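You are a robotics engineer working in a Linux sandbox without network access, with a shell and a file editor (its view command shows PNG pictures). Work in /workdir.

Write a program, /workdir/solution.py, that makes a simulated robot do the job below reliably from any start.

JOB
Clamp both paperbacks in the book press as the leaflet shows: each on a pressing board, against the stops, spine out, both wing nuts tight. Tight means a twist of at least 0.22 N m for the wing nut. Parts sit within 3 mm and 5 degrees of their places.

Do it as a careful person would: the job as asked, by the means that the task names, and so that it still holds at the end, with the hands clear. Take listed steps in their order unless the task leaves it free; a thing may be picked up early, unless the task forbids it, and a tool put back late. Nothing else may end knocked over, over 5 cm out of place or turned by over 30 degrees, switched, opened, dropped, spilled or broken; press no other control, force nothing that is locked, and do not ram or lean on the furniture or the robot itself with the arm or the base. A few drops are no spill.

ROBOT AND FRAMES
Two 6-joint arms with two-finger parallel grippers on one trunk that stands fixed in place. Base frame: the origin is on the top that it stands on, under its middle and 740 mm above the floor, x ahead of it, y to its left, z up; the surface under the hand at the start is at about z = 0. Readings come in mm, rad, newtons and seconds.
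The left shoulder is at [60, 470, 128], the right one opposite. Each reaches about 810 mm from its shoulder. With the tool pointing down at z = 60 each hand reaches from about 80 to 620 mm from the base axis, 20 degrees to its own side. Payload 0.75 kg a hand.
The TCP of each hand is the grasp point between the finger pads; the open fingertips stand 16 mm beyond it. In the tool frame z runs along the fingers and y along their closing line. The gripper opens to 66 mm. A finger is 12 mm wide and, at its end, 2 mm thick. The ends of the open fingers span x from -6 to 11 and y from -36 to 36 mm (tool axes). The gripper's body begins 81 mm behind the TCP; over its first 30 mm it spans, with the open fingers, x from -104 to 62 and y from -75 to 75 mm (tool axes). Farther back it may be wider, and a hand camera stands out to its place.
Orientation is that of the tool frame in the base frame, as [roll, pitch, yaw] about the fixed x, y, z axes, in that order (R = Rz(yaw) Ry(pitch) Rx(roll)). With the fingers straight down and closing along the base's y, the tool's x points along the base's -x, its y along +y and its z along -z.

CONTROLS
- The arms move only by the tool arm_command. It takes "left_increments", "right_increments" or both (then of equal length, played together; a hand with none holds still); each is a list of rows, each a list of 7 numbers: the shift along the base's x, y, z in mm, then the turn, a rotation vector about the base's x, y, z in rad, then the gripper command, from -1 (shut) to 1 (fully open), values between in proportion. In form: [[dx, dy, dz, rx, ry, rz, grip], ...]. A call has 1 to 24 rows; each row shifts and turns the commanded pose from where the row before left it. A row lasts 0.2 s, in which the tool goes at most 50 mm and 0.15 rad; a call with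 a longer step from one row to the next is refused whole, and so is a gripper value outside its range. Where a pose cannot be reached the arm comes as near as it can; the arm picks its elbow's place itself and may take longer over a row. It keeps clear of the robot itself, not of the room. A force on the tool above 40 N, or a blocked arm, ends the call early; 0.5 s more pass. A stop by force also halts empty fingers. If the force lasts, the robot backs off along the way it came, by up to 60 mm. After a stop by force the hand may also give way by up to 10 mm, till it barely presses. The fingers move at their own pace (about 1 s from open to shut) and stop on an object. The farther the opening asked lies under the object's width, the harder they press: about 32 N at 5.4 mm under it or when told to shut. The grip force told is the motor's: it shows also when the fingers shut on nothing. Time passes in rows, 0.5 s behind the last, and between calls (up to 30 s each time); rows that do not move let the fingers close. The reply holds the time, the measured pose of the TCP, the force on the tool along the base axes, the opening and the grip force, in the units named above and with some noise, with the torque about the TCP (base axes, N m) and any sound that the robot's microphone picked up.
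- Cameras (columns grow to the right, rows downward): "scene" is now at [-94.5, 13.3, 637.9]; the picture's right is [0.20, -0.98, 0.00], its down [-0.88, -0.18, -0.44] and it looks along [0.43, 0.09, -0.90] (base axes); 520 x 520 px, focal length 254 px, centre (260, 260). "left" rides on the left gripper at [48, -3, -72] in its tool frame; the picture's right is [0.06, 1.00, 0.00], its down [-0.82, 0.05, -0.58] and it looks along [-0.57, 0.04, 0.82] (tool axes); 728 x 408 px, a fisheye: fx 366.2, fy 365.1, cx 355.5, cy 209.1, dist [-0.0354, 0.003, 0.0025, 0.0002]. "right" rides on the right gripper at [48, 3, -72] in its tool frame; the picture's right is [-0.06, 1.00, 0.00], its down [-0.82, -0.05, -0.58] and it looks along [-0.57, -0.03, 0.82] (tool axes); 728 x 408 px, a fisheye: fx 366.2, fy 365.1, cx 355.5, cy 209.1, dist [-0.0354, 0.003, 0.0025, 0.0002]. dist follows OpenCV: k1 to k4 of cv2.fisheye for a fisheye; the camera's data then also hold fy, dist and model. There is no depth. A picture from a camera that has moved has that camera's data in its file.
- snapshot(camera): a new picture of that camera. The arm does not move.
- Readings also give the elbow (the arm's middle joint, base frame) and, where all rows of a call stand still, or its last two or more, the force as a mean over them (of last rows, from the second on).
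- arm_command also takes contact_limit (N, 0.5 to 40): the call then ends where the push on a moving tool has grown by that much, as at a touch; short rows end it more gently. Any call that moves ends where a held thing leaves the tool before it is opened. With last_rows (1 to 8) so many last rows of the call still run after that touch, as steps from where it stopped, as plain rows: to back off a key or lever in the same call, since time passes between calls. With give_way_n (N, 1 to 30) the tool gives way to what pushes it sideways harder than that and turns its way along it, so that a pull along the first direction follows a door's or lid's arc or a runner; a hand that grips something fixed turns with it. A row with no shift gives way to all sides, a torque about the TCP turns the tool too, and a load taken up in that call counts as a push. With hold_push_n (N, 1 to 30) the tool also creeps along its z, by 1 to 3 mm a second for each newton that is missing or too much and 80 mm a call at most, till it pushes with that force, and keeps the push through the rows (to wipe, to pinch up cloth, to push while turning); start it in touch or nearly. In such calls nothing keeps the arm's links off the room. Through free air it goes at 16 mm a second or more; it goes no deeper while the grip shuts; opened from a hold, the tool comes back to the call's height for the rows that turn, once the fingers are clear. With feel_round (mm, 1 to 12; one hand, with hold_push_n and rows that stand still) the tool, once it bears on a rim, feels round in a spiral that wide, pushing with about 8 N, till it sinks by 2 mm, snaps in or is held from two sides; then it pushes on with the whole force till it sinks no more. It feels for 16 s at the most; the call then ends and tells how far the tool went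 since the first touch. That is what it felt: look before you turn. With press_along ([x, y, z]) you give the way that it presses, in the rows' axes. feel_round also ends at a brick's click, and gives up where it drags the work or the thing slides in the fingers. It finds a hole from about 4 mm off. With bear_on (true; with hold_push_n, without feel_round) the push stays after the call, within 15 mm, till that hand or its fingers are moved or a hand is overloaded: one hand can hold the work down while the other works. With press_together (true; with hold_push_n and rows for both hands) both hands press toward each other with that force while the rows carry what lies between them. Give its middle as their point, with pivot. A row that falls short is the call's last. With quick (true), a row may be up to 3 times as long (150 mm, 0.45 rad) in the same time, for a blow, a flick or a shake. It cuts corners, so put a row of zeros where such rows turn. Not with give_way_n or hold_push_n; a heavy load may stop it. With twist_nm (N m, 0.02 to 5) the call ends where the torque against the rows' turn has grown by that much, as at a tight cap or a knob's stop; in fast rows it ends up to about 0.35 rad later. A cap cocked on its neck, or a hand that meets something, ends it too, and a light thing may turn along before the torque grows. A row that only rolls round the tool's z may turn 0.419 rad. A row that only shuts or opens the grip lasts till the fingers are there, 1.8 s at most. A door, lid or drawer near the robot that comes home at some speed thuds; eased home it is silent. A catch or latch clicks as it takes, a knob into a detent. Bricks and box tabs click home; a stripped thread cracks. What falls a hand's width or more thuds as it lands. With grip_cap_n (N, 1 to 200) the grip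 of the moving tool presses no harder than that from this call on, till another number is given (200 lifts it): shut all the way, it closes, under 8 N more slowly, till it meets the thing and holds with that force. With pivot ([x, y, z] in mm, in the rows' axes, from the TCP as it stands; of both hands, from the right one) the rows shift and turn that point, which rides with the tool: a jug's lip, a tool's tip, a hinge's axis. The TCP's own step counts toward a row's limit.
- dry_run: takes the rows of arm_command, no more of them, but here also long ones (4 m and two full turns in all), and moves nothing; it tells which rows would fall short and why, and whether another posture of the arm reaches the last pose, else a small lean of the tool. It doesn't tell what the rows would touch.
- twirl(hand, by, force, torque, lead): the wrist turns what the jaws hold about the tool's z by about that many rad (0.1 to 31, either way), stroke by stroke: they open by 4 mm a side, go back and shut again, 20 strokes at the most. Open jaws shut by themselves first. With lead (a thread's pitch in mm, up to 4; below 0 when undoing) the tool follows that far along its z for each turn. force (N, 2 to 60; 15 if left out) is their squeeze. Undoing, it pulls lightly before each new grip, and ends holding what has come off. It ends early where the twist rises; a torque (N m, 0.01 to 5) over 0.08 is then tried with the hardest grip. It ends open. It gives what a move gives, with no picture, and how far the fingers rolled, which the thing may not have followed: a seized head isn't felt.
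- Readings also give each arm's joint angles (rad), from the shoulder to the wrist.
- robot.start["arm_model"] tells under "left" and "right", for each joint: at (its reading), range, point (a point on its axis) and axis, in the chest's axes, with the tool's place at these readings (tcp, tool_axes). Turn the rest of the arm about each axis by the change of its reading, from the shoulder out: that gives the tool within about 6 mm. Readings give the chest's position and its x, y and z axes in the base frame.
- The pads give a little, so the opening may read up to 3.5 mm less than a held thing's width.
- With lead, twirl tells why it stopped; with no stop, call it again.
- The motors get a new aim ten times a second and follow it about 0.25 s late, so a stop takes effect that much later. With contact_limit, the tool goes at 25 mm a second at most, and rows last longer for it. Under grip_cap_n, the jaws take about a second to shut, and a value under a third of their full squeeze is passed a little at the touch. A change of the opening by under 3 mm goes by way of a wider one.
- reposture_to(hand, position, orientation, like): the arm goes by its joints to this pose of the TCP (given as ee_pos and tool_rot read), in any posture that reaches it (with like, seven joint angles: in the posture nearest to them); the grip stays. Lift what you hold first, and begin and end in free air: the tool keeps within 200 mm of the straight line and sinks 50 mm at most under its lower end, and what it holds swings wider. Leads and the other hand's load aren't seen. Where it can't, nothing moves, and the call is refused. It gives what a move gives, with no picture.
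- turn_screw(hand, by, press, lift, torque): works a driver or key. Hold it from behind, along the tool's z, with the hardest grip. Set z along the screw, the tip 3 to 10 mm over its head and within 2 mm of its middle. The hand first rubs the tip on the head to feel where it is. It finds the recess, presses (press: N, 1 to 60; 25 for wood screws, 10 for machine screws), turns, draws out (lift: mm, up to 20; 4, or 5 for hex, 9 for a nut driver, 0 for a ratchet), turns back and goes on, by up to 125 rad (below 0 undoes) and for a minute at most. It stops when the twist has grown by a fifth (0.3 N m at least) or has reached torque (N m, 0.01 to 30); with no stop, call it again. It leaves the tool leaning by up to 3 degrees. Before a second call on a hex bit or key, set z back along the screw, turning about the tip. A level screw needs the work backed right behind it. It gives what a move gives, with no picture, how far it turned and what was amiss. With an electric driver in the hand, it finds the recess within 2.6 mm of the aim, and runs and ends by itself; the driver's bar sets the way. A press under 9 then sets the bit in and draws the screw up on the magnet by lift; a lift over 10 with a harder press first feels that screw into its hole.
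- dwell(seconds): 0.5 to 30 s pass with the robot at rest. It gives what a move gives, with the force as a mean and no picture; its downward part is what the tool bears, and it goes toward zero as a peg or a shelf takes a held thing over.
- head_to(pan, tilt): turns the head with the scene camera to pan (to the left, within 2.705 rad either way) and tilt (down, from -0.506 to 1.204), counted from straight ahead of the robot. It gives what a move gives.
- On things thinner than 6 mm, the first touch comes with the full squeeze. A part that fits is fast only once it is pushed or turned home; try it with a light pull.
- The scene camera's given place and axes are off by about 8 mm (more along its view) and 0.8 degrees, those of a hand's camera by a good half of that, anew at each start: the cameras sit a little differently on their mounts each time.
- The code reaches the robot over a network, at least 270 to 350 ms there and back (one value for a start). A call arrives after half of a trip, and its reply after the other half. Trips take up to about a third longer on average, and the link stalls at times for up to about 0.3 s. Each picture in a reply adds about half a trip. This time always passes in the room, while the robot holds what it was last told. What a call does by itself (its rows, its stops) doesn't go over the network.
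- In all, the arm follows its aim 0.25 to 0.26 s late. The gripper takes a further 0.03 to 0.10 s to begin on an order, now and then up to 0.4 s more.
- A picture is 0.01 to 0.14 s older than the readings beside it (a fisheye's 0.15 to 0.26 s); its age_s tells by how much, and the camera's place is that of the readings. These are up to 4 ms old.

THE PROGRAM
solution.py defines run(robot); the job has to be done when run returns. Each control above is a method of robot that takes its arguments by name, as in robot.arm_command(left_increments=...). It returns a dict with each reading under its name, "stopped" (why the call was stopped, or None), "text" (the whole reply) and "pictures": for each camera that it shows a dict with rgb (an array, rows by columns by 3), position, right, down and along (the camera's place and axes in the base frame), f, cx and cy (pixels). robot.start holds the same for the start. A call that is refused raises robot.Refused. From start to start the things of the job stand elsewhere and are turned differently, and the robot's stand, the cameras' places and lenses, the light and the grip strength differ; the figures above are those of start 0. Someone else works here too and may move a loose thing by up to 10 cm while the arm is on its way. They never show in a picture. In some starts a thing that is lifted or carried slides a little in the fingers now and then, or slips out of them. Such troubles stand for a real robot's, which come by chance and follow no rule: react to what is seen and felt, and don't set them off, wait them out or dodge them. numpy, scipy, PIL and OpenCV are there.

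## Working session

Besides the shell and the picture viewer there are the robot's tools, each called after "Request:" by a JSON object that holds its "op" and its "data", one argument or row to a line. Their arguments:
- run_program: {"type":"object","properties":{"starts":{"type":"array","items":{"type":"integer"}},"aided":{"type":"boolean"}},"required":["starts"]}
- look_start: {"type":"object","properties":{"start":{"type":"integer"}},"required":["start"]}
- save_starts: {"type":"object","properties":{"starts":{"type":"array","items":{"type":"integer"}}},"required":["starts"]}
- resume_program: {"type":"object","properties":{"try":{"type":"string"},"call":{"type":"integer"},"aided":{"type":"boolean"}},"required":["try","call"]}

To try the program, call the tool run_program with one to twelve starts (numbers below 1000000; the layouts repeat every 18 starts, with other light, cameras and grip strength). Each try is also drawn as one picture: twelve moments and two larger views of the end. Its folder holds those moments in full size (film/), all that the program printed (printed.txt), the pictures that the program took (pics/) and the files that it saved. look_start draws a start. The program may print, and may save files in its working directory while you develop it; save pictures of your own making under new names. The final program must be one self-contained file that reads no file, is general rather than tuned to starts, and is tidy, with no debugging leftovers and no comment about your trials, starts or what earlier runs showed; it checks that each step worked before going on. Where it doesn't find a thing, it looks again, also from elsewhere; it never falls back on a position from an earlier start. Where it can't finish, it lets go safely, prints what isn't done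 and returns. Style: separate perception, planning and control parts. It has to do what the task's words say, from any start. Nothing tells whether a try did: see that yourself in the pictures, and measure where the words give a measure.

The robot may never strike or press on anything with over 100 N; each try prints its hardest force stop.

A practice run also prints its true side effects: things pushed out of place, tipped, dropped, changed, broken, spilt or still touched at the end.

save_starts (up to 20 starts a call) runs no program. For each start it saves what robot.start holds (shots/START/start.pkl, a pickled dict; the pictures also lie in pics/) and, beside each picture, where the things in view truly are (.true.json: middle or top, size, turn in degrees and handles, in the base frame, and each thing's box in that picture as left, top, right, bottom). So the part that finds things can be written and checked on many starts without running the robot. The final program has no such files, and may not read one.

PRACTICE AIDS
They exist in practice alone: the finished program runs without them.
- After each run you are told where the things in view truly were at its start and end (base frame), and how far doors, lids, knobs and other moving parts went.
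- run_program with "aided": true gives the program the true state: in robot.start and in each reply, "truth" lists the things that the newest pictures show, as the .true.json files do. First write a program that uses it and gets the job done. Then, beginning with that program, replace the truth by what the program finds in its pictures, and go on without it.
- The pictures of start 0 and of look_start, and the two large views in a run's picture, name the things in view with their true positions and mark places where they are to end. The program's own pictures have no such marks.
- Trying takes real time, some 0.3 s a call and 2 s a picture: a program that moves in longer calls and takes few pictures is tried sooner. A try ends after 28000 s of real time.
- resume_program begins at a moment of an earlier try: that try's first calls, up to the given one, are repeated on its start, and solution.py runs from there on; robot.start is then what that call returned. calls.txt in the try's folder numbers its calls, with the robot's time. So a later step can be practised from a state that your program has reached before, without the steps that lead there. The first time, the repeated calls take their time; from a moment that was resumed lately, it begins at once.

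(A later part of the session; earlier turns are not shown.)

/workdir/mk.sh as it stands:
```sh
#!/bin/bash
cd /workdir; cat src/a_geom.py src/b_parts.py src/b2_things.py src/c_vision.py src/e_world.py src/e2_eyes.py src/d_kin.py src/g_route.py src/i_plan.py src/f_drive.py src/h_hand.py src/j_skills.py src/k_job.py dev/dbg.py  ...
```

```bash
cd /workdir && cat src/k_job.py
```

```text
# ============================================================================
# The job
# ============================================================================

class Job(Handler):
    """The leaflet's steps. Each can be taken up again from wherever it broke off."""

    SNUG, TIGHT = 0.24, 0.48

    def in_press(self, thing):
        return inverse(self.world.pose(self.press)) @ self.world.pose(thing)

    def on_press(self, hand, pose):
        """The tool pose that brings the held thing to a pose in the press's frame."""
        return hand.holding_at(self.world.pose(self.press) @ pose)

    def stow(self, thing, pose=None):
        """Takes a thing to lie in the press from now on."""
        self.world.place(thing, self.in_press(thing) if pose is None else pose, (1.5, 1.5, 1), 1, self.press)

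    def adopt(self, thing):
        """Has a close look at a thing that was found in the press, and takes it to belong there."""
        name = nearer_hand(self.middle_of(thing))
        self.view(name, self.middle_of(thing), 230)
        self.inspect(self.hands[name], thing)
        self.stow(thing)

    # ---- Boards and platen

    def holes(self, plate):
        return carry(self.in_press(plate), [-STUD_X * X, STUD_X * X])

    def plate_level(self, plate):
        return self.holes(plate)[:, 2].max()

    def over_studs(self, plate):
        return np.abs(np.abs(self.holes(plate)[:, :2]) - (STUD_X, 0)).max() < 7

    def on_studs(self, thing):
        known = thing in (*self.boards, self.platen) and thing in self.world.values
        return known and self.over_studs(thing) and BED - 6 < self.plate_level(thing) < STUD_TOP - 5

    def plate_goal(self, hand, level, x=0.0, y=0.0, twist=0.0):
        """The tool pose that has the held plate square to the press, the nearer way round."""
        yaw = np.pi * round(yaw_of(self.in_press(self.world.held(hand.name))) / np.pi)
        return self.on_press(hand, flat(x, y, level, yaw + twist))

    def rub(self, hand, level, pattern, force):
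        """Rubs the held plate about while it presses down."""
        hand.trace([self.plate_goal(hand, level, *point) for point in pattern], push=-force * Z)
        self.check_hold(hand, self.stack)

    def thread_plate(self, hand, plate, seat):
        """Brings the held plate over the studs and gets their tips into its holes."""
        self.eyes.look("scene", self.press)
        yaw = np.pi * round(yaw_of(inverse(self.world.pose(self.press)) @ seat) / np.pi)
        tools = [self.router.drawn_in(hand.name, self.on_press(hand, flat(0, 0, BOARD_FLIGHT - less, yaw))) for less in (0, 40, 80)]
        _, overhead = self.planner.choose([(10 * rank, hand.name, [tool]) for rank, tool in enumerate(tools)], [plate])
        if plate in self.boards and overhead:
            hand.lift(max(overhead[0][2, 3] - 70 - hand.pose[2, 3], 0))
            hand.travel(overhead[0])
            self.check_hold(hand, self.stack)
        for aside in (-75, 75):
            tool = self.on_press(hand, flat(0, aside, STUD_TOP + 25, yaw))
            if self.planner.choose([(0, hand.name, [tool])], [plate], margin=10.0)[0]:
                hand.travel(tool)
                self.check_hold(hand, self.stack[1:], self.press)
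        hand.travel(self.on_press(hand, flat(0, 0, STUD_TOP + (14 if plate is self.platen else 55), yaw)))
        self.check_hold(hand, self.stack)
        hand.glide(self.plate_goal(hand, STUD_TOP + 14))
        self.check_hold(hand, self.stack)
        held = self.world.values[plate]
        for guess in guesses():
            require(separation(held, self.world.values[plate])[1] < 20 * DEG, f"the {plate.name} turns in the fingers")
            if not self.over_studs(plate):
                self.raise_clear(hand, 0)
            hand.settle(self.plate_goal(hand, STUD_TOP + 2.5, *guess), 0.6)
            self.rub(hand, STUD_TOP - 1, guess + wiggle(1.4), 7.0)
            if STUD_TOP - 5 < self.plate_level(plate) < STUD_TOP - 1:
                self.rub(hand, STUD_TOP - 5, guess + wiggle(1.4), 7.0)
            if self.on_studs(plate):
                return
        raise Trouble(f"the {plate.name} doesn't go on the studs")

    def lower_plate(self, hand, plate, height):
        """Takes the held plate down the studs, rubbing it free where it sticks."""
        stuck, reached = 0, self.plate_level(plate)
        height = max(height, BED - carry(inverse(self.world.values[plate]), FINGERTIP * Z)[2])
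        while reached > height + 2 + min(stuck, 3):
            require(stuck < 8, f"the {plate.name} sticks on the studs")
            level = max(reached - 30, THREAD_END if reached > THREAD_END - 2 else 0, height)
            if not stuck and reached > level + 3.5:
                hand.glide(self.plate_goal(hand, level), pace=4.0, touching=True, push=-2 * Z)
                self.check_hold(hand, self.stack)
            else:
                self.rub(hand, max(reached - 2, height), star(min(3.0 + stuck, 5.0), 2.0 * stuck), 5.0 + stuck / 2)
            before, reached = reached, self.plate_level(plate)
            stuck = stuck + 1 if reached > before - 2.5 else 0
        hand.glide(self.plate_goal(hand, reached), touching=True)

    def lies_flat(self, plate, height):
        return plate in self.stack and np.abs(self.holes(plate)[:, 2] - height).max() < 3

    def fit_plate(self, plate, height):
        """Threads a board or the platen on both studs and lays it at this height."""
        self.search(plate)
        if self.on_studs(plate) and not self.world.holder(plate):
            self.adopt(plate)
            if self.lies_flat(plate, height):
                return
        if self.on_studs(plate) and self.world.holder(plate):
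            hand = self.hands[self.world.holder(plate)]
        else:
            hand, seat = self.fetch(plate, lambda: plate_stops(self.world.pose(self.press), height))
            if not self.on_studs(plate):
                self.thread_plate(hand, plate, seat)
        self.lower_plate(hand, plate, height)
        self.let_go(hand)
        self.stow(plate, flat(0, 0, height, np.pi * round(yaw_of(self.in_press(plate)) / np.pi)))
        hand.lift(STUD_TOP + 35 - hand.pose[2, 3] + FINGERTIP)
        self.inspect(hand, plate)
        require(self.lies_flat(plate, height), f"the {plate.name} doesn't lie flat")

    # ---- Books

    def misfit(self, book, height):
        """A book's offsets from its seat along and across the press, and its turn."""
        return to_twist(inverse(book_seat(book, height)) @ self.in_press(book))[[0, 1, 5]]

    def lay_book(self, book, height):
        """Stands a book on its fore edge on the board and lets the spine down on the lower finger.

        If only one of its ends is easy to push later, it is laid a little towards that end.
        """
        seat = self.world.pose(self.press) @ book_seat(book, height)
        tools = {side: self.planner.pusher(book, seat @ book_face(side), 6, END_GAP)[1] for side in (-1, 1)}
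        aside = sum(3.0 * side for side, tool in tools.items() if tool is not None and tool[1, 2] > -0.25)
        hand, pose = self.fetch(book, lambda: book_stops(self.world.pose(self.press), book, height))
        tilt = angle_between(pose[:3, 2], Z)
        tilted, lying = (shift(aside * X) @ book_tilted(book, height, angle) for angle in (tilt, 0))
        hand.travel(self.on_press(hand, shift(35 * Z) @ tilted @ shift(-70 * Y)))
        self.eyes.look("scene", self.press, besides=[book])
        self.check_hold(hand, self.stack)
        hand.settle(self.on_press(hand, shift(18 * Z) @ tilted @ shift(-25 * Y)), 2.0, 2)
        self.check_hold(hand, self.stack)
        hand.settle(self.on_press(hand, shift(6 * Z) @ tilted), 0.8)
        self.check_hold(hand, self.stack)
        hand.settle(self.on_press(hand, shift(4 * Z) @ tilted), 0.6)
        hand.glide(self.on_press(hand, tilted), pace=1.5, touching=True, push=-3 * Z)
        start, spread_by, press = hand.pose, (Drive.OPEN - hand.drive.gap) / 2, self.world.pose(self.press)
        self.stow(book, lying)
        self.world.doubt(book, self.world.upright(book, (3, 4, 0), (0, 0, 3)))
        hand.drive.open_to(Drive.OPEN)
        edge = np.array([0, -BOOK_WIDTH / 2, book.shape.bounds[0, 2]])
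        support = carry(press @ tilted, edge - spread_by * Z)
        arc = [*np.linspace(tilt - np.arctan2(spread_by, BOOK_WIDTH), 7 * DEG, 5), -3 / BOOK_WIDTH]
        poses = [shift(carry(press @ shift(aside * X) @ book_tilted(book, height, angle), edge) - support) @ start for angle in arc]
        hand.glide(*poses[:-1], pace=4.0)
        hand.settle(poses[-2], 1.5, 2)
        hand.glide(poses[-1], pace=4.0)
        hand.settle(poses[-1], 1.5, 1)
        hand.glide(shift(-BOOK_RETREAT * (press @ tilted)[:3, 1]) @ poses[-1], pace=6.0)
        hand.lift(45)
        self.inspect(hand, book)

    def push_book(self, book, height, side, beyond):
        """Pushes a book's spine (side 0) or an end to its seat and so far beyond; tells whether a hand could."""
        world, gap = self.world, END_GAP if side else Drive.OPEN

        def course():
            """Where the push leaves the book in the press, and how far before that the fingers may meet it."""
            (x, y, yaw), seat = self.misfit(book, height), book_seat(book, height)
            way = max(side * x if side else -y, 0) + gap / 2 * abs(yaw)
            return shift(y * Y if side else x * X) @ seat, way

        def goal(ahead, up=0.0):
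            return world.pose(self.press) @ pushed @ book_face(side) @ shift(0, ahead, up) @ tool

        (pushed, way), tool = course(), np.eye(4)
        name, tool = self.planner.pusher(book, goal(0), way, gap)
        if not name:
            return False
        hand = self.use(name)
        hand.travel(goal(-way - 22, 75))
        hand.drive.open_to(Drive.OPEN)
        if not self.inspect(hand, book):
            self.use(name).travel(goal(-way - 22, 75))
        pushed, way = course()
        hand.drive.open_to(gap)
        hand.glide(goal(-way - 14, 25), goal(-way - 12))
        hand.settle(goal(-way - 6), 1.2, 3)
        hand.glide(goal(beyond - 2), pace=2.0, touching=not side)
        hand.glide(goal(beyond), pace=1.5, touching=not side)
        hand.glide(goal(-12), goal(-22, 75))
        self.stow(book, pushed)
        world.doubt(book, world.upright(book, (3, 2, 0), (0, 0, 2)))
        hand.drive.open_to(Drive.OPEN)
        self.inspect(hand, book)
        return True

    def seat_book(self, book, height):
        """Lays a book on its board and brings it against the stops and to the middle."""
        if book in self.stack:
            self.adopt(book)
        else:
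            self.lay_book(book, height)
        at_stops, beyond = np.inf, {-1: 0.0, 1: 0.0}
        for _ in range(8):
            x, y, yaw = self.misfit(book, height)
            side = np.sign(x)
            if y < max(at_stops - 1.5, -4.0) or abs(yaw) > 1.5 * DEG:
                require(self.push_book(book, height, 0, 2.0), f"no hand reaches the spine of the {book.name}")
                at_stops = self.misfit(book, height)[1]
            elif abs(x) > 1.8 and self.push_book(book, height, side, beyond[side]):
                beyond[side] = np.clip(beyond[side] + 0.7 * side * self.misfit(book, height)[0], -3, 4)
            else:
                require(abs(x) < 3.3, f"no hand reaches the end of the {book.name}")
                return
        raise Trouble(f"the {book.name} doesn't come to its place")

    # ---- Wing nuts

    def nut_level(self, nut):
        return self.in_press(nut)[2, 3]

    def on_a_stud(self, nut):
        astray = np.hypot(*np.abs(self.in_press(nut)[:2, 3]) - (STUD_X, 0))
        return not self.world.holder(nut) and astray < 6 and self.stack_top - 8 < self.nut_level(nut) < STUD_TOP

    def start_nut(self, nut):
        """Sets a nut on the tip of a free stud."""
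        taken = [np.sign(self.in_press(other)[0, 3]) for other in self.nuts if other in self.stack]
        sides = [side for side in (-1, 1) if side not in taken]
        hand, seat = self.fetch(nut, lambda: nut_stops(self.world.pose(self.press), sides))
        seat, around = levelled(inverse(self.world.pose(self.press)) @ seat, 0), [self.press, self.platen]
        side = np.sign(seat[0, 3])

        def goal(level, x=0.0, y=0.0):
            return self.on_press(hand, shift(x, y, 0) @ on_stud(side, level, yaw_of(seat)))

        hand.travel(goal(STUD_TOP + 40))
        self.check_hold(hand, around)
        hand.settle(goal(STUD_TOP + 12), 1.0)
        self.check_hold(hand, around)
        for guess in guesses()[:, :2]:
            hand.settle(goal(STUD_TOP + 3, *guess), 0.6)
            hand.trace([goal(STUD_TOP - 3, *guess + point[:2]) for point in wiggle(1.0)], push=-5 * Z)
            self.check_hold(hand, around)
            if self.nut_level(nut) < STUD_TOP - 2.5:
                break
        require(self.nut_level(nut) < STUD_TOP - 2.5, "the wing nut doesn't go on the stud")
        hand.glide(hand.pose, touching=True)
        self.let_go(hand)
        self.stow(nut, on_stud(side, THREAD_START, yaw_of(self.in_press(nut))))
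        self.world.doubt(nut, self.world.upright(nut, (0, 0, 1.5), (2, 2, 4)))
        hand.withdraw(25)
        self.inspect(hand, nut)

    def reach_nut(self, nut):
        """Sets the fingertips between the wings of a nut on its stud; returns the hand."""
        name, lean = self.planner.turner(nut)
        require(name, "no hand can turn the wing nut")
        hand = self.use(name)

        def entry():
            tools = between_wings(self.world.pose(nut), lean) @ np.array([turn(0 * Z), turn(np.pi * Z)])
            return tools[np.abs(self.world.joints_for(name, tools)[0][:, 5] + ROLL_END - np.pi / 2).argmin()]

        def wind_up():
            hand.drive.anchor()
            hand.drive.roll(self.world.joints_for(name, entry())[0][5] - hand.drive.joints[5])

        for _ in range(3):
            above = entry() @ shift(-25 * Z)
            if separation(hand.pose, above)[0] < 10 and angle_between(hand.pose[:3, 2], above[:3, 2]) < 0.1:
                wind_up()
            else:
                hand.travel(above)
            hand.drive.open_to(STROKE_GAP)
            if self.inspect(hand, nut):
                if separation(hand.pose, entry())[1] > 0.3:
                    wind_up()
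                hand.settle(entry(), 1.5, 5)
                return hand
        raise Trouble("the wing nut is out of sight")

    def turn_nut(self, nut, limit=None):
        """Gives a nut up to half a turn; with a limit by steps, and tells whether its twist reached that."""
        hand = self.reach_nut(nut)
        drive, start = hand.drive, hand.drive.joints[5]
        end = min(start + FREE_ROLL + np.pi, ROLL_END)
        if limit is None:
            reached = bool(drive.roll(end - start, 0.25, twist_nm=self.SNUG))
        else:
            stopped = drive.roll(FREE_ROLL - 10 * DEG)
            for _ in range(32):
                if stopped or drive.twist >= limit or drive.joints[5] > end - 0.1:
                    break
                stopped = drive.roll((12 if drive.twist < 0.17 else 3) * DEG * (1 if limit == self.SNUG else 0.4))
            astray = np.hypot(*(inverse(self.world.pose(nut)) @ hand.pose @ shift((FINGERTIP - STROKE_DEPTH) * Z))[:2, 3])
            reached = drive.twist >= limit and astray < 7
            shove = 1.0 if reached else 3.0
            self.world.doubt(self.press, self.world.upright(self.press, (shove, shove, 0), (0, 0, shove / 2)))
        turned = max(drive.joints[5] - start - FREE_ROLL, 0)
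        self.world.values[nut] = self.world.values[nut] @ flat(0, 0, -PITCH * turned / (2 * np.pi), -turned)
        self.world.doubt(nut, self.world.upright(nut, (0.1, 0.1, 0.2), (0.5, 0.5, 10)))
        if drive.roll(-0.4):
            drive.roll(-0.2)
        hand.glide(hand.pose @ shift(-24 * Z))
        return reached

    def screw_on(self, nut, height):
        """Starts a nut and runs it down to just over the platen at this height."""
        self.search(nut)
        if nut not in self.stack:
            if self.on_a_stud(nut):
                self.adopt(nut)
            else:
                self.start_nut(nut)
        for _ in range(24):
            if not self.on_a_stud(nut):
                self.world.place(nut, self.world.pose(nut), 3, 3)
                raise Trouble("the wing nut isn't on its stud")
            level = self.nut_level(nut)
            if level < height + 2.2 or (self.turn_nut(nut) and level < height + 3.5):
                return
        raise Trouble("the wing nut doesn't run down")

    def tighten(self, height):
        """Keeps the platen level by always turning the higher nut, and raises the twist by turns."""
        for nut in self.nuts:
            if nut not in self.stack:
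                self.screw_on(nut, height)
        for limit in (self.SNUG, self.TIGHT, 0.9 * self.TIGHT):
            loose = list(self.nuts)
            for _ in range(14):
                if loose:
                    nut = max(loose, key=self.nut_level)
                    if self.turn_nut(nut, limit):
                        loose.remove(nut)
            require(not loose, "a wing nut doesn't get tight")
        require(all(self.nut_level(nut) < height + 2.5 for nut in self.nuts), "a wing nut is stuck above the platen")

    # ---- The whole

    def steps(self):
        """What is to be done, in words and as calls."""
        steps, height = [("find the press", self.calibrate)], BED
        for which, board, book in zip(("first", "second"), self.boards, self.books):
            steps.append((f"put in the {which} board", functools.partial(self.fit_plate, board, height)))
            steps.append((f"put in the {book.name}", functools.partial(self.seat_book, book, height + BOARD_THICK)))
            height += BOARD_THICK + np.ptp(book.shape.bounds[:, 2])
        steps.append(("put on the platen", functools.partial(self.fit_plate, self.platen, height)))
        for which, nut in zip(("first", "second"), self.nuts):
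            steps.append((f"screw on the {which} wing nut", functools.partial(self.screw_on, nut, height + PLATEN_THICK)))
        return steps + [("tighten the wing nuts", functools.partial(self.tighten, height + PLATEN_THICK))]

    def attempt(self, step):
        """Does a step, getting clear and beginning again after trouble; tells whether it was done."""
        for _ in range(8):
            try:
                step()
                return True
            except (Trouble, np.linalg.LinAlgError) as trouble:
                print(f"Trouble: {trouble}.")
                for hand in self.hands.values():
                    with contextlib.suppress(Trouble):
                        self.get_clear(hand)
                if not any(self.on_studs(self.world.held(hand)) for hand in HANDS):
                    with contextlib.suppress(Trouble):
                        self.scan()
        return False

    def get_clear(self, hand):
        """Backs a hand out of whatever it is at; it keeps what it has a hold of."""
        thing = self.world.held(hand.name)
        hand.drive.send(np.zeros((4, 6)))
        if thing and self.has_hold(hand):
            if not self.on_studs(thing):
                self.raise_clear(hand, 25)
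            self.check_hold(hand, self.stack)
        elif separation(hand.pose, hand.home)[0] > 40:
            if thing:
                self.world.forget(thing)
            if not hand.drive.opening:
                hand.drive.open_to(min(hand.drive.gap + 14, Drive.OPEN))
            hand.withdraw(35)
            hand.lift(40)

    def leave(self):
        """Sets down what the hands still hold and takes them out of the way."""
        for hand in self.hands.values():
            thing = self.world.held(hand.name)
            if thing and not self.on_studs(thing):
                with contextlib.suppress(Trouble):
                    leg = (self.planner.laying_leg if thing.dangles else self.planner.next_leg)(thing, self.free_places(thing))
                    require(leg, f"there is no place for the {thing.name}")
                    self.set_down(hand, leg.stop.poses[0])
            if self.world.held(hand.name):
                with contextlib.suppress(Trouble):
                    hand.lift(-lowest(thing.shape, self.world.pose(thing)), pace=4.0, contact_limit=18.0)
                self.let_go(hand)
                with contextlib.suppress(Trouble):
                    self.get_clear(hand)
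        self.attempt(self.park)


def run(robot):
    job = Job(robot)
    steps = job.steps()
    try:
        while steps and job.attempt(steps[0][1]):
            steps.pop(0)
    except Exception as error:
        print(f"Broken off by {error!r}.")
    job.leave()
    print("Not done: " + ", ".join(words for words, _ in steps) + "." if steps else "Both paperbacks are clamped.")
```

```bash
cd /workdir && cat src/j_skills.py src/h_hand.py
```

```text
# ============================================================================
# Control: finding, taking and setting down things
# ============================================================================

class Handler:
    """Knows the things on the table and gets any of them into a hand that can put it in its place."""

    def __init__(self, robot):
        self.link = Link(robot)
        self.world = World({hand: Drive(self.link, hand) for hand in HANDS})
        self.eyes, self.router = Eyes(self.link, self.world), Router(self.world)
        self.planner = Planner(self.world, self.router)
        self.hands = {hand: Hand(hand, self.world, self.router) for hand in HANDS}
        self.press, self.leaflet = Thing("press", press_shape(), [shift(0, 0, 0)]), Thing("leaflet", leaflet_shape())
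        self.boards, self.nuts = [make_board(), make_board()], [make_nut(), make_nut()]
        self.books, self.platen = [make_book("green"), make_book("pink")], make_platen()
        self.kinds = [[self.press], self.boards, self.books[:1], self.books[1:], [self.platen], self.nuts]
        self.rack, self.clutter, self.grasps = Thing("parts holder", rack_shape()), Thing("clutter", Shape()), {}

    @property
    def stack(self):
        """The press and what lies in it."""
        return [self.press] + [thing for thing, carrier in self.world.carrier.items() if carrier is self.press]

    @property
    def stack_top(self):
        return BED + sum(PLATEN_THICK if thing is self.platen else np.ptp(thing.shape.bounds[:, 2])
                         for thing in self.stack[1:] if thing not in self.nuts)

    def kind_of(self, thing):
        return next(kind for kind in self.kinds if thing in kind)

    def middle_of(self, thing):
        return carry(self.world.pose(thing), thing.shape.bounds.mean(0))

    def use(self, name):
        """Gives a hand the room to work in."""
        self.hands[HANDS[name == "left"]].park()
        return self.hands[name]

    def park(self):
        for hand in self.hands.values():
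            hand.park()

    def scan(self, pan=0.0, tilt=1.0):
        """Brings all loose things up to date from a scene picture, with the hands out of the way."""
        world = self.world
        self.park()
        self.link.call("head_to", pan=pan, tilt=tilt)
        picture = self.eyes.picture("scene")
        for kind in self.kinds:
            for thing in kind:
                loose = thing in world.values and thing not in world.carrier
                if loose and not self.eyes.see(picture, thing) and thing not in (self.press, *self.nuts):
                    world.forget(thing)
            self.eyes.find(picture, kind)
        if self.rack not in world.values and all(book in world.values for book in self.books):
            rack = rack_under(*map(world.pose, self.books))
            if rack is not None:
                world.place(self.rack, rack, (12, 12, 0.5), (0.2, 0.2, 3))
                self.eyes.see(picture, self.rack, roving=False)
        camera = world.camera("scene", picture)
        leaflet = find_leaflet(picture, camera)
        if leaflet is not None:
            world.place(self.leaflet, leaflet, 10, 3)
        if not pan:
            nuts = [nut for nut in self.nuts if nut in world.values and not self.eyes.vague(nut)]
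            self.clutter.shape = clutter_shape(picture, camera, self.eyes.bare_table(picture, 1, nuts), world.values.get(self.leaflet))
            world.place(self.clutter, np.eye(4), 10, 3)
            self.planner.bare = self.eyes.bare_table(picture, 3, nuts)
        return picture

    def search(self, thing):
        """Looks round with the head, then with the hands, till the thing is known."""
        for pan, tilt in ((0.0, 1.0), (0.5, 1.0), (-0.5, 1.0), (0.0, 1.2)):
            if not self.confirm(thing):
                picture = self.scan(pan, tilt)
                self.eyes.find(picture, self.kind_of(thing), [self.stack_top])
                for place in blobs(picture, self.world.camera("scene", picture), thing.shape, 30, most=1):
                    if thing in self.books and not self.confirm(thing):
                        self.examine(thing, place, 280, [self.world.tool(nearer_hand(place))])
        places = [np.array([x, y, 0]) for x, y in itertools.product((400, 200, 560, 40), (-280, -80, 120, 340))]
        round_press = [self.middle_of(self.press)] * 2 if self.press in self.world.values else []
        for place in round_press + self.eyes.refuted[thing.name][::-1] + places:
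            if not self.confirm(thing):
                self.examine(thing, place, 330, [self.world.tool(nearer_hand(place))])
        require(self.confirm(thing), f"the {thing.name} isn't to be seen")

    def confirm(self, thing):
        """Tells whether a thing is known, after closer looks if it was only vaguely seen."""
        for _ in range(3):
            if self.eyes.vague(thing):
                self.look_closer(thing)
        return thing in self.world.values

    def look_closer(self, thing):
        """Finds a loose thing anew with a hand's camera. Where two looks show none, the scene camera is no more believed."""
        point, views, self.eyes.doubtful[thing] = self.middle_of(thing), [], True
        for _ in range(2):
            self.examine(thing, point, 170 + 0.75 * np.ptp(thing.shape.bounds[:, 0]), views)
            if thing in self.world.values and not self.eyes.vague(thing):
                return
            views.append(self.world.tool(nearer_hand(point)))
        self.eyes.refuted[thing.name].append(point)

    def examine(self, thing, point, distance, unlike=()):
        """Looks for a thing with a hand's camera, in place of any vague idea of its kind; it may lie askew on something."""
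        name, kind = nearer_hand(point), self.kind_of(thing)
        aimed = self.view(name, point, distance, unlike)
        for other in filter(self.eyes.vague, kind):
            self.world.forget(other)
        if aimed:
            picture = self.eyes.picture(name)
            by_press = self.press in self.world.values and np.hypot(*(point - self.middle_of(self.press))[:2]) < 150
            if thing in self.books:
                self.eyes.find(picture, kind, [4.0, 30.0] + [self.stack_top] * int(by_press), askew=6.0)
            else:
                self.eyes.find(picture, kind, [4.0, 22.0, BED, self.stack_top])
                self.eyes.find(picture, [thing], np.arange(8, STUD_TOP + 1 if by_press else 30, 14), askew=6.0)

    def view(self, name, point, distance, unlike=()):
        """Aims a hand's camera at a point, if it can."""
        tool = self.planner.viewpoint(name, point, distance, unlike)
        if tool is not None:
            hand = self.use(name)
            hand.travel(tool)
            hand.drive.open_to(Drive.OPEN)
        return tool is not None

    def inspect(self, hand, thing):
        """Makes sure of where a thing is, from elsewhere if need be; tells whether the first look did."""
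        views = []
        for name in (hand.name, hand.name, *HANDS):
            if views and not self.view(name, self.middle_of(thing), 230, views):
                continue
            if all(self.eyes.look(name, thing, besides=[other for other in self.stack if other is not thing])):
                return not views
            views.append(self.world.tool(name))
        self.world.forget(thing)
        raise Trouble(f"the {thing.name} isn't where it was put")

    def calibrate(self):
        """Finds each arm's and camera's errors by looking at the press from several sides."""
        world, press = self.world, self.press
        for name in HANDS:
            self.eyes.check_fingers(name)
        self.search(press)
        world.place(press, levelled(world.pose(press), 0), (30, 30, 0.4), (0.15, 0.15, 5))
        for name in HANDS:
            views, seen = [], 0
            for thing in [press, self.platen, *self.boards, press] * 2:
                while seen < 4 and thing in world.values and self.view(name, self.middle_of(thing), 290, views):
                    views.append(world.tool(name))
                    if not all(self.eyes.look(name, thing)):
                        break
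                    seen += 1
            require(seen, f"the {name} hand's camera sees nothing that it knows")

    def fetch(self, thing, targets):
        """Takes a thing so that a hand can bring it to one of the targets; returns the hand and that target."""
        for _ in range(10):
            leg = self.first_leg(thing, targets)
            hand = self.use(leg.hand)
            if (self.world.holder(thing) or self.take(hand, thing, leg.grasp)) and leg.stop:
                if leg.final:
                    return hand, leg.stop.poses[0]
                self.planner.awkward.append(leg.stop.poses[0][:3, 3])
                self.set_down(hand, leg.stop.poses[0])
                self.planner.awkward.pop()
        raise Trouble(f"the {thing.name} doesn't stay where it was")

    def first_leg(self, thing, targets):
        """The way straight to a target, else to a place for another grasp; a thing may be taken there anyhow."""
        self.search(thing)
        holder = self.world.holder(thing)
        makeshift = holder and not self.grasps[holder].width
        leg = not makeshift and self.planner.next_leg(thing, targets())
        if not leg and (not makeshift or thing in self.books):
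            places = self.free_places(thing)
            self.search(thing)
            leg = self.planner.next_leg(thing, targets(), places, regrasp=bool(makeshift))
        if not leg and thing in self.boards and holder:
            self.let_dangle(self.hands[holder])
            leg = self.planner.laying_leg(thing, self.free_places(thing))
        if not leg and thing in self.books and not holder:
            thing.stands = upright(thing)
            leg = self.planner.scoop(thing, self.world.pose(thing)) or self.slide_out(thing)
        if not leg and thing in self.nuts:
            leg = self.planner.makeshift_leg(thing, self.eyes.bare_table(self.scan(), 7))
        if not leg and not holder:
            self.world.place(thing, self.world.pose(thing), 10, 5)
            self.look_closer(thing)
        require(leg, f"no hand can bring the {thing.name} to its place")
        return leg

    def slide_out(self, book):
        """Slides a lying book towards the table's near edge till a hand can take it; returns that leg, or None."""
        picture = self.scan(0.0, 1.2)
        self.router.table_edge = table_edge(picture, self.world.camera("scene", picture))
        self.search(book)
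        bare = self.eyes.bare_table(picture, 1, [book])
        for _ in range(20):
            start, way = self.middle_of(book), self.planner.slide(book, bare)
            arrived = np.linalg.norm(way) < 7 or start[0] < self.router.table_edge + EDGE_MARGIN + 2 and abs(way[1]) < 20
            if not arrived:
                self.drag(book, way)
                if (self.middle_of(book) - start) @ way < 0.15 * way @ way:
                    self.planner.awkward.append(start + way)
            leg = (arrived or self.middle_of(book)[2] > 20) and self.planner.scoop(book, self.world.pose(book))
            if leg or arrived:
                return leg
        return None

    def drag(self, book, way):
        """Presses the fingertips on a lying book and draws it along, if a hand can."""
        name, tool = self.planner.dragger(book, way)
        if not name:
            return
        hand, propped = self.use(name), self.middle_of(book)[2] > 16
        hand.travel(shift(30 * Z) @ tool)
        hand.drive.open_to(DRAG_GAP)
        hand.glide(shift(5 * Z) @ tool)
        hand.glide(tool, pace=2.0, touching=True, push=-18 * Z)
        hand.glide(shift(way) @ hand.pose, pace=6.0, touching=True, push=-18 * Z)
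        self.world.place(book, shift(0.8 * way) @ self.world.pose(book), (20, 20, 2), (2, 2, 8))
        hand.lift(70)
        hand.drive.open_to(Drive.OPEN)
        if propped or not all(self.eyes.look(name, book)):
            self.look_closer(book)
            self.search(book)

    def free_places(self, thing):
        """Where a thing may stand for a while: on the bare table, and a nut also on the platen's handle."""
        places = self.planner.free_places(thing, self.eyes.bare_table(self.scan(), 7), thing.stands)
        if self.world.holder(thing):
            places += [stop_at(shift(8 * Z) @ place.poses[0], 2 * Planner.REGRASP) for place in places]
        if thing in self.nuts and self.platen in self.stack:
            handle = self.world.pose(self.platen)
            places += [stop_at(handle @ flat(x, 0, HANDLE_TOP, yaw), 2 * Planner.REGRASP, 24)
                       for x in (-35, 0, 35) for yaw in np.arange(0, 360, 15) * DEG]
        return places

    def reach_for(self, hand, thing, grasp):
        """Shuts the fingers on a thing, looking on the way; gives up if it isn't where the grasp was planned."""
        world, planned = self.world, self.world.pose(thing)
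        beside = [self.rack] * (thing in self.nuts and self.rack in world.values)
        for back in (110, 45, 24):
            tool = world.pose(thing) @ grasp.pose @ shift(-back * Z)
            if back > 30:
                hand.travel(tool)
            else:
                hand.settle(tool, 2.0, 2)
            hand.drive.open_to(grasp.opening)
            picture = self.eyes.picture(hand.name)
            if not self.eyes.see(picture, thing):
                world.forget(thing)
                self.eyes.find(picture, self.kind_of(thing))
                return False
            for other in beside:
                self.eyes.see(picture, other, roving=False)
            distance, angle = separation(planned, world.pose(thing))
            if distance > 35 or angle > 0.35 or not self.planner.serves(thing, stop_at(world.pose(thing)), hand.name, grasp, -2.0):
                return False
        hand.settle(world.pose(thing) @ grasp.pose, 1.2, 3)
        hand.drive.open_to(0)
        fits = abs(hand.drive.gap - grasp.width + 1) < 3.5 if grasp.width else hand.drive.gap > 1
        require(fits, f"the fingers missed the {thing.name}")
        return True

    def take(self, hand, thing, grasp):
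        """Grasps a thing and lifts it, unless it is in the press; tells whether it was there."""
        stowed = thing in self.stack
        try:
            if not self.reach_for(hand, thing, grasp):
                return False
        except Trouble:
            thing.shun(grasp)
            raise
        self.grasps[hand.name], thing.planned_hold, thing.dangles = grasp, inverse(grasp.pose), False
        if grasp.held is None:
            in_tool = inverse(hand.pose) @ self.world.pose(thing)
            self.world.place(thing, shift(-carry(in_tool, grasp.pose[:3, 3])[1] * Y) @ in_tool, 1.5, 2.0, hand.name)
        else:
            self.world.place(thing, inverse(grasp.held), 7.0, 5.0, hand.name)
        if not stowed:
            self.raise_clear(hand, 40 if grasp.held is None else SCOOP_RISE)
        self.check_hold(hand)
        return True

    def among_studs(self, thing):
        pose, press = self.world.pose(thing), self.world.pose(self.press)
        return np.hypot(*(pose - press)[:2, 3]) < 180 and clearance(thing.shape, pose, self.press.shape, press) < 10

    def raise_clear(self, hand, least):
        """Lifts the held thing by at least so much, and over the studs if it is among them."""
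        thing = self.world.held(hand.name)
        over_studs = STUD_TOP + 10 - lowest(thing.shape, self.world.pose(thing))
        hand.lift(max(least, self.among_studs(thing) * over_studs), pace=8.0)

    def let_dangle(self, hand):
        """Gives up knowing how far the held board has swung down, and lifts it till it hangs free."""
        board, grasp = self.world.held(hand.name), self.grasps[hand.name]
        self.grasps[hand.name], board.dangles = grasp._replace(width=0), True
        self.world.place(board, inverse(grasp.pose), 5, 5, hand.name)
        hand.lift(max(STUD_TOP + 20 + BOARD_REACH - hand.pose[2, 3], 0), pace=8.0)

    def has_hold(self, hand):
        return hand.drive.gap > max(self.grasps[hand.name].width - 5, 1.0)

    def check_hold(self, hand, besides=(), *sought):
        """Makes sure that a hand still has its thing, and sees how it lies in the fingers."""
        thing = self.world.held(hand.name)
        require(self.has_hold(hand), f"the {thing.name} slipped out")
        if thing.dangles:
            return
        seen = self.eyes.look(hand.name, thing, *sought, besides=besides)
        if thing in self.boards:
            if not seen[0] and not self.among_studs(thing):
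                self.let_dangle(hand)
            if thing.dangles or separation(thing.planned_hold, self.world.values[thing])[1] > 25 * DEG:
                thing.planned_hold = self.world.values[thing]
                raise Trouble("the board swings in the fingers")

    def set_down(self, hand, pose):
        """Stands the held thing on what is below this pose; a dangling board goes down round its far end."""
        thing = self.world.held(hand.name)
        if thing.dangles:
            arc = [hand.holding_at(swung(shift(8 * Z) @ pose, self.world.values[thing], angle * DEG)) for angle in range(90, -1, -10)]
            hand.travel(shift(25 * Z) @ arc[0])
            hand.glide(*arc, pace=8.0, touching=True)
        else:
            hand.travel(hand.holding_at(shift(40 * Z) @ pose))
        self.check_hold(hand)
        hand.settle(hand.holding_at(shift(8 * Z) @ pose), 1.5, 3)
        hand.glide(hand.holding_at(shift(-1.5 * Z) @ pose), pace=3.0, touching=True)
        self.let_go(hand)
        self.world.place(thing, shift(*(self.world.pose(thing) - pose)[:2, 3], 0) @ pose, (2, 2, 0.7), (0.7, 0.7, 3))
        hand.withdraw(40)
        if not self.grasps[hand.name].width:
            self.look_closer(thing)
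        elif not all(self.eyes.look(hand.name, thing)):
            self.world.forget(thing)

    def let_go(self, hand):
        thing = self.world.held(hand.name)
        self.world.place(thing, self.world.pose(thing), 3, 3)
        hand.drive.open_to(self.grasps[hand.name].opening)


class Hand:
    """Moves a tool to true poses."""

    def __init__(self, name, world, router):
        self.name, self.world, self.router, self.drive = name, world, router, world.drives[name]

    @property
    def pose(self):
        return self.world.tool(self.name)

    @property
    def home(self):
        shoulder = self.drive.arm.shoulder
        return pointing((shoulder[0] + 210, 1.06 * shoulder[1], 300), Y, -Z)

    def paced(self, leg, pace):
        """A leg as rows of at most so many mm, that begin and end softly."""
        tools = [self.drive.arm.tool(joints) for joints in leg]
        gaps = np.array([separation(a, b) for a, b in zip(tools, tools[1:])])
        efforts = np.maximum.reduce([gaps[:, 0], 280 * gaps[:, 1], 260 * np.abs(np.diff(leg, axis=0)).max(1)])
        along = np.append(0, np.cumsum(efforts + 1e-9))
        count = int(np.ceil(along[-1] / pace)) + 2 * (along[-1] > 12)
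        speeds = np.minimum(np.minimum(np.arange(count), np.arange(count)[::-1]) + 1, 3)
        marks = along[-1] * np.cumsum(speeds) / speeds.sum()
        return list(np.column_stack([np.interp(marks, along, column) for column in np.transpose(leg)]))

    def holding_at(self, pose):
        """The tool pose that brings the held thing to this pose."""
        return pose @ inverse(self.world.values[self.world.held(self.name)])

    def go(self, path, **options):
        """Follows joint readings; goes on after an alarm about a lost load if the fingers still have it."""
        gap, load = self.drive.gap, self.world.held(self.name)
        stopped = self.drive.follow(path, **options)
        if stopped and "left the tool" in stopped and abs(self.drive.gap - gap) < 2:
            nearest = np.abs(np.array(path) - self.drive.joints).max(1).argmin()
            stopped = self.drive.follow(path[nearest:], **options)
        if load and (stopped or options.get("touching")):
            self.world.doubt(load, spread((0.8, 0.2, 0.8), (0.4, 2, 0.4), inverse(self.world.values[load])))
        require(not stopped, f"the {self.name} hand was {stopped}")

    def travel(self, goal):
        """Goes to a pose in free air, or as near as the arm reaches, round what is in the way."""
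        self.drive.anchor()
        goal = self.router.drawn_in(self.name, goal)
        legs = self.router.route(self.name, goal, 15 * DEG) or self.router.route(self.name, goal)
        require(legs, f"the {self.name} hand has no free way")
        self.go([row for leg in legs for row in self.paced(leg, 24.0 if self.world.held(self.name) else 34.0)], rest=2)

    def park(self):
        if separation(self.pose, self.home)[0] > 40:
            self.travel(self.home)

    def glide(self, *goals, pace=12.0, **options):
        """Goes along straight lines."""
        poses = [self.pose, *goals]
        path = np.vstack([self.router.line(self.name, a, b) for a, b in zip(poses, poses[1:])])
        require(np.abs(np.diff(path, axis=0)).max() < 0.3, f"the {self.name} arm can't follow the line")
        self.go(self.paced(path, pace), **options)

    def trace(self, poses, **options):
        """Passes through tool poses, one to a row, in touch with something."""
        self.go(self.world.joints_for(self.name, poses)[0], touching=True, **options)

    def settle(self, goal, within=0.8, tries=4, lever=100.0):
        """Goes to a pose and corrects till it is off by no more than this sideways."""
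        require(self.drive.reaches(self.world.joints_for(self.name, goal)[0]), f"the {self.name} arm doesn't reach that far")
        for _ in range(tries):
            off = goal[:3, 3] - self.pose[:3, 3]
            if max(np.hypot(*off[:2]), abs(off[2]) / 1.5, lever * separation(goal, self.pose)[1]) < within:
                break
            self.glide(goal, pace=8.0)

    def withdraw(self, distance):
        self.glide(self.router.drawn_in(self.name, self.pose @ shift(-distance * Z)))

    def lift(self, height, **options):
        self.glide(self.router.drawn_in(self.name, shift(height * Z) @ self.pose), **options)
```

```bash
cd /workdir && cat src/f_drive.py dev/hack2.py dev/drop.py; sed -n 1,80p dev/dbg.py
```

```text
# ============================================================================
# Control: one arm's motion
# ============================================================================

class Link:
    """The robot with its newest readings."""

    def __init__(self, robot):
        self.robot, self.readings = robot, dict(robot.start)

    def call(self, control, **arguments):
        try:
            reply = getattr(self.robot, control)(**arguments)
        except self.robot.Refused as refusal:
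            raise Trouble(f"{control} was refused: {refusal}") from refusal
        self.readings.update(reply)
        return reply


class Drive:
    """Moves an arm's joint readings along paths, leading each joint by its friction and its load."""

    BAND = np.array([1.3, 12.5, 4.5, 0.8, 3.5, 2.8]) / 1000
    NOTCH = np.array([0.9, 1.0, 1.2, 1.8, 1.8, 1.8]) / 1000
    STIFFNESS = np.array([400, 380, 400, 150, 150, 60]) * 1000.0
    OPEN, MOST_SAG, LEAST_BEND = 66.0, 0.08, 0.34

    def __init__(self, link, hand):
        self.link, self.hand = link, hand
        self.arm = Kinematics(link.readings["arm_model"][hand], link.readings["chest position"])
        self.aim, self.sag, self.lead = self.joints, np.zeros(6), np.zeros(6)
        self.opening, self.anchored = self.OPEN, False

    def read(self, name):
        return np.array(self.link.readings[f"{self.hand}_{name}"])

    @property
    def joints(self):
        return self.read("joint angles")[self.arm.used] * self.arm.signs

    @property
    def gap(self):
        return float(self.read("finger_gap"))

    def reaches(self, joints):
        """Whether the robot straightens its elbow this far."""
        return joints[2] > self.arm.crook + self.LEAST_BEND

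    def anchor(self):
        """Makes the commanded pose a known one again, as it isn't at first and after a stop."""
        if not self.anchored:
            self.anchored, aim = True, self.joints + self.sag
            pose, like = self.arm.tool(aim), self.read("joint angles").tolist()
            self.link.call("reposture_to", hand=self.hand, position=pose[:3, 3].tolist(), like=like,
                           orientation=Rotation.from_matrix(pose[:3, :3]).as_euler("xyz").tolist())
            self.aim, self.lead = aim, np.zeros(6)

    def send(self, steps, **options):
        """Plays rows of shifts and turns; returns why they were stopped, if they were."""
        grip = float(np.clip(2 * self.opening / self.OPEN - 1, -1, 1))
        rows = [[*map(float, step), grip] for step in steps]
        for first in range(0, len(rows), 24):
            reply = self.link.call("arm_command", **{f"{self.hand}_increments": rows[first:first + 24]}, **options)
            if reply["stopped"]:
                self.aim, self.lead, self.anchored = self.joints, np.zeros(6), False
                return reply["stopped"]
        return None

    def open_to(self, opening):
        if opening != self.opening:
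            self.opening = opening
            self.send(np.zeros((1, 6)))

    def roll(self, angle, pace=0.4, **options):
        """Turns the last joint alone, clockwise as seen from behind the tool."""
        count, axis = int(abs(angle) / pace) + 1, self.arm.tool(self.aim)[:3, 2]
        self.aim = self.aim + angle * np.eye(6)[5]
        return self.send([np.r_[0 * Z, axis * angle / count]] * count + [np.zeros(6)] * 2, **options)

    @property
    def twist(self):
        """The torque that the last joint gives, clockwise as seen from behind the tool."""
        return float(-self.read("torque") @ self.arm.tool(self.joints)[:3, 2])

    def follow(self, path, touching=False, push=(0, 0, 0), rest=1, **options):
        """Passes through these joint readings, one to a row, while a push of the tool (N) builds up.

        In touch with something or at the end of the reach, a lag isn't taken for sag.
        """
        start = previous = self.joints
        pose, steps, plain = self.arm.tool(self.aim), [], self.aim - self.lead
        side = np.clip((plain - start - self.sag) / self.BAND, -1, 1)
        needed = np.abs(np.array(path) - start).max(0) > self.NOTCH
        lead = np.r_[push, np.cross(pose[:3, 3], push)] @ self.arm.screws(start) / self.STIFFNESS
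        for joints, fresh in zip(path, np.minimum(np.arange(1, len(path) + 1) / min(len(path), 4), 1)):
            side = np.clip(side + 2 * (joints - previous) / self.NOTCH, -1, 1)
            self.aim = np.where(needed, joints + self.sag + side * self.BAND, plain) + fresh * lead + (1 - fresh) * self.lead
            previous, before, pose = joints, pose, self.arm.tool(self.aim)
            step = np.concatenate([pose[:3, 3] - before[:3, 3], rotation_of(pose @ inverse(before))])
            parts = int(max(np.linalg.norm(step[:3]) / 49, np.linalg.norm(step[3:]) / 0.149)) + 1
            steps += [step / parts] * parts
        self.lead = lead
        stopped = self.send(steps + [np.zeros(6)] * rest, **options)
        if not touching and not stopped and self.reaches(path[-1]):
            lag = np.clip(self.aim - self.joints, -self.MOST_SAG, self.MOST_SAG)
            slid = np.abs(self.joints - start) > 3 * self.NOTCH
            self.sag = np.where(slid, lag - side * self.BAND, np.clip(self.sag, lag - self.BAND, lag + self.BAND))
        return stopped


_call3=Link.call
def _sw(self,control,**k):
    a=_S.get('swing')
    if a and control=='arm_command' and _S.get('intravel'):
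        key=[x for x in k if x.endswith('_increments')][0];h=key.split('_')[0];w=_S['job'].world
        if w.held(h) in _S['job'].boards and len(k[key])>6:
            rows=k[key];i=int(a['at']*len(rows));_S['swing']=None
            if i: _call3(self,control,**{key:rows[:i]})
            _call3(self,control,**{key:[[0]*6+[-1]]*a['n']},grip_cap_n=a['cap']);log('SWUNG',a,w.tool(h)[:3,3])
            return _call3(self,control,**{key:rows[i:]},grip_cap_n=200)
    return _call3(self,control,**k)
Link.call=_sw
def run(robot):
    _S['step']=-1;_S['n']=0;_S['record']=False;rng=seed_of(robot)
    try:
        j=Job(robot);steps=j.steps()
        j.attempt(steps[0][1])
        swing=dict(at=rng.uniform(0.1,0.9),n=int(rng.integers(3,9)),cap=float(rng.uniform(3,6)))
        if j.world.pose(j.press)[0,3]<205:
            _S['swing']=swing;print('board',j.attempt(steps[1][1]))
        else:
            book=j.books[0];arm_drop(book,rng,40,380)
            def get():
                hand,pose=j.fetch(book,lambda:book_stops(j.world.pose(j.press),book,59))
                hand.travel(hand.holding_at(shift(60*Z)@pose));j.check_hold(hand)
            print('book',j.attempt(get),_S['drop'] is None)
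        save(j,'end')
    except Exception: print(traceback.format_exc()[-1200:])
# practice only: opens the fingers somewhere in the first travel after a lift
_call2=Link.call
def _dc(self,control,**k):
    a=_S.get('drop')
    if a and control=='arm_command' and _S.get('intravel'):
        key=[x for x in k if x.endswith('_increments')][0];h=key.split('_')[0];w=_S['job'].world
        if w.held(h) is a['thing'] and a['lifts']==0:
            rows=k[key]
            for i,r in enumerate(rows):
                a['left']-=np.linalg.norm(r[:3])
                if a['left']<0:
                    rows=[list(x) for x in rows[:i+4]]
                    for x in rows[i:]: x[6]=0.5
                    r=_call2(self,control,**{key:rows});_S['drop']=None
                    d=w.drives[h];d.opening=49.5
                    log('DROPPED',a['thing'].name,'near',w.tool(h)[:3,3]);_S['dropped']=a['thing']
                    return {**r,'stopped':'made to drop it'}
    return _call2(self,control,**k)
Link.call=_dc
_tr=Hand.travel
def _t2(self,goal):
    _S['intravel']=True
    try: return _tr(self,goal)
    finally: _S['intravel']=False
Hand.travel=_t2
def _tk(j,r,hand,thing,grasp):
    a=_S.get('drop')
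    if a and r and a['thing'] is thing:
        a['lifts']=0 if (_S['leg'].final or a['first']) else 1
_wrap(Job,'take',after=_tk)
_wrap(Job,'first_leg',after=lambda j,r,*a:_S.__setitem__('leg',r))
def arm_drop(thing,rng,lo=40,hi=300):
    _S['drop']=dict(thing=thing,left=rng.uniform(lo,hi),first=rng.random()<0.5,lifts=1)
def seed_of(robot): return np.random.default_rng(int(abs(sum(robot.start['left_ee_pos'])+robot.start['pictures']['scene']['rgb'].sum()%1000)*10))
_gc=Job.get_clear
def _g2(j,hand):
    t=_S.get('dropped')
    if t is not None and j.world.held(hand.name) is t: j.world.forget(t);_S['dropped']=None
    return _gc(j,hand)
Job.get_clear=_g2
import time,pickle
np.set_printoptions(suppress=True,precision=1,linewidth=190)
_log=open('log.txt','w');_t0=time.time();_S={}
def log(*a):
    print('[%3d]'%_S.get('n',0),*a,file=_log);_log.flush()
def tw(T): return to_twist(T)*[1,1,1,1/DEG,1/DEG,1/DEG]
_call=Link.call
def _c(self,control,**k):
    r=_call(self,control,**k);_S['n']=_S.get('n',0)+1;_S['link']=self
    if r.get('stopped'): log('STOPPED',control,r['stopped'])
    for w in('thud','click','crack','sound'):
        if w in r.get('text',''): log('SOUND',[l for l in r['text'].split('\n') if w in l]);break
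    if r.get('truth'): _S.setdefault('truth',{}).update({n:[t for t in r['truth'] if t['name']==n] for n in{t['name'] for t in r['truth']}})
    return r
Link.call=_c
def truth(name):
    return [(t['centre'],t['yaw'],t['tilt']) for t in _S.get('truth',{}).get(name,[])]
_pic=Eyes.picture
def _p(self,name,**k):
    p=_pic(self,name,**k);p.n=_S['n'];p.k=_S['k']=_S.get('k',0)+1;p.over=p.data['rgb'][:,:,::-1].copy();return p
Eyes.picture=_p
def _draw(p,shape,T,col,screens=()):
    s=Sighting(p,shape,T,screens)
    for x in s.pixels[s.clear]: cv2.circle(p.over,tuple((x*8).round().astype(int)),6,col,-1,cv2.LINE_AA,3)
    cv2.imwrite('ov_%04d_%s.jpg'%(p.n,p.name),p.over[::-1,::-1] if p.name!='scene' else p.over,[1,88])
_match=match
def match(picture,shape,expected,cov,screens=()):
    f=_match(picture,shape,expected,cov,screens)
    if _S.get('record'):
        with open('matches.pkl','ab') as o: pickle.dump(dict(n=picture.n,k=picture.k,name=picture.name,clear=np.packbits(picture.clear>0),white=_S['job'].eyes.white[picture.name],what=_S.get('what'),colour=shape.colour,expected=expected,cov=cov,screens=[(a.boxes,b) for a,b in screens],pose=f.pose,share=f.share,count=f.count,contrast=f.contrast),o)
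    _S.setdefault('fits',[]).append(f);return f
_see=Eyes.see
def _s(self,p,thing,**k):
    _S['what']=thing.name;w=self.world;rel=w.relation(p.name,p,thing);P0=w.pose(thing);_S['fits']=[];sc=self.screens(p,[thing]);cov=w.covariance.copy()
    f=_see(self,p,thing,**k);g=f or _S['fits'][0]
    c2=w.covariance;w.covariance=cov;chi=w.weigh(g,rel)[2];w.covariance=c2
    _draw(p,thing.shape,g.pose,(0,0,255) if f else (255,0,255),sc)
    _S['what']=None;P=w.pose(thing);mid=shift(thing.shape.bounds.mean(0))
    log(' see',p.name,thing.name,'OK' if f else 'FAIL',' '.join('(%d %.2f %.2f)'%(x.count,x.share,x.contrast) for x in _S['fits']),'chi %.0f'%chi,'d',tw(inverse(rel[0]@mid)@g.pose@mid),'at',(P@mid)[:3,3],'yaw %.1f'%(yaw_of(P)/DEG),'up',P[:3,2]/DEG,('held %s'%tw(_S['job'].grasps[w.holder(thing)].pose@w.values[thing]) if w.holder(thing) else ''))
    return f
Eyes.see=_s
def state(h,goal=None,tag=''):
    d=h.drive;P=h.pose
    log(tag,h.name,'at',P[:3,3],('err %s %s'%(P[:3,3]-goal[:3,3],rotation_of(P@inverse(goal))/DEG) if goal is not None else ''),'F',d.read('contact_force'),'T',np.array2string(d.read('torque'),precision=2),'gap',d.gap,d.read('grasp_force'))
def calib(w):
    for h in HANDS: log(h,'off',w.values[h,'offsets']/DEG,'sd',np.sqrt(np.diag(w.covariance)[w.slots[h,'offsets']])/DEG,'mount',tw(inverse(MOUNTS[h])@w.values[h,'mount']),'slack',tw(w.values[h,'slack']))
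    log('scene',tw(w.values['scene']))

_leg=Planner.next_leg
def _l(self,thing,targets,between=(),**k):
    t=time.process_time();r=_leg(self,thing,targets,between,**k)
    log('PLAN',thing.name,'places',len(between),'%.1fs'%(time.process_time()-t),r and (r.hand,'grasp',[i for i,g in enumerate(thing.grasps) if g is r.grasp],'final' if r.final else 'via',tw(r.stop.poses[0])))
    return r
Planner.next_leg=_l
_wrap0=Planner.scoop
def _sc(self,book,pose):
    r=_wrap0(self,book,pose);log('SCOOP',pose[:3,3],r and (r.hand,tw(r.grasp.pose),'cost %.1f'%r.grasp.cost));return r
Planner.scoop=_sc
def everything(j): return [j.press,j.leaflet]+j.boards+j.books+[j.platen]+j.nuts+[j.rack,j.clutter]
def save(j,tag):
    E=everything(j);k=lambda x:E.index(x) if isinstance(x,Thing) else x;w=j.world
    d=dict(values={k(a):v for a,v in w.values.items()},slots={k(a):v for a,v in w.slots.items()},cov=w.covariance,carrier={k(a):k(b) for a,b in w.carrier.items()},last=w.last,
      drives={h:(x.aim,x.sag,x.opening,x.lead) for h,x in w.drives.items()},readings={a:v for a,v in j.link.readings.items() if a!='truth'},white=j.eyes.white,doubtful={k(a):v for a,v in j.eyes.doubtful.items()},grasps={h:tuple(g) for h,g in j.grasps.items()},clutter=j.clutter.shape.boxes,n=_S['n'],extra=_S.get('extra'))
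    pickle.dump(d,open('%s.pkl'%tag,'wb'));log('SAVED',tag,'call',_S['n'])
def load(robot,path):
    d=pickle.load(open(path,'rb'))
    class R:
        start={**d['readings'],**{k:v for k,v in robot.start.items() if k!='pictures'},'pictures':pickle.load(open('/workdir/shots/0/start.pkl','rb'))['pictures']}
        def __getattr__(s,n): return getattr(robot,n)
    j=Job(R());E=everything(j);k=lambda x:E[x] if isinstance(x,int) else x;w=j.world
    w.values={k(a):v for a,v in d['values'].items()};w.slots={k(a):v for a,v in d['slots'].items()};w.covariance=d['cov'];w.carrier={k(a):k(b) for a,b in d['carrier'].items()};w.last=d['last']
    for h,x in w.drives.items():
        x.aim,x.sag,x.opening,x.lead=d['drives'][h];log(h,'joint diff',(x.joints-np.array(d['readings'][h+'_joint angles'])[x.arm.used]*x.arm.signs)*1000)
    j.clutter.shape.boxes=d.get('clutter',j.clutter.shape.boxes);j.eyes.white=d['white'];j.eyes.doubtful={k(a):v for a,v in d['doubtful'].items()} if 'doubtful' in d else {k(a):v<32 for a,v in d['pixels'].items()};j.grasps={h:Grasp(*g) for h,g in d['grasps'].items()};_S['n']=d['n'];_S['job']=j;_S['extra']=d.get('extra')
    return j

_follow=Drive.follow
def _fo(self,path,touching=False,**k):
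    q0=self.joints;r=_follow(self,path,touching,**k)
    if _S.get('record'):
```

```bash
cd /workdir && ./mk.sh dev/drop.py dev/hack2.py
```

```text
(no output)
```

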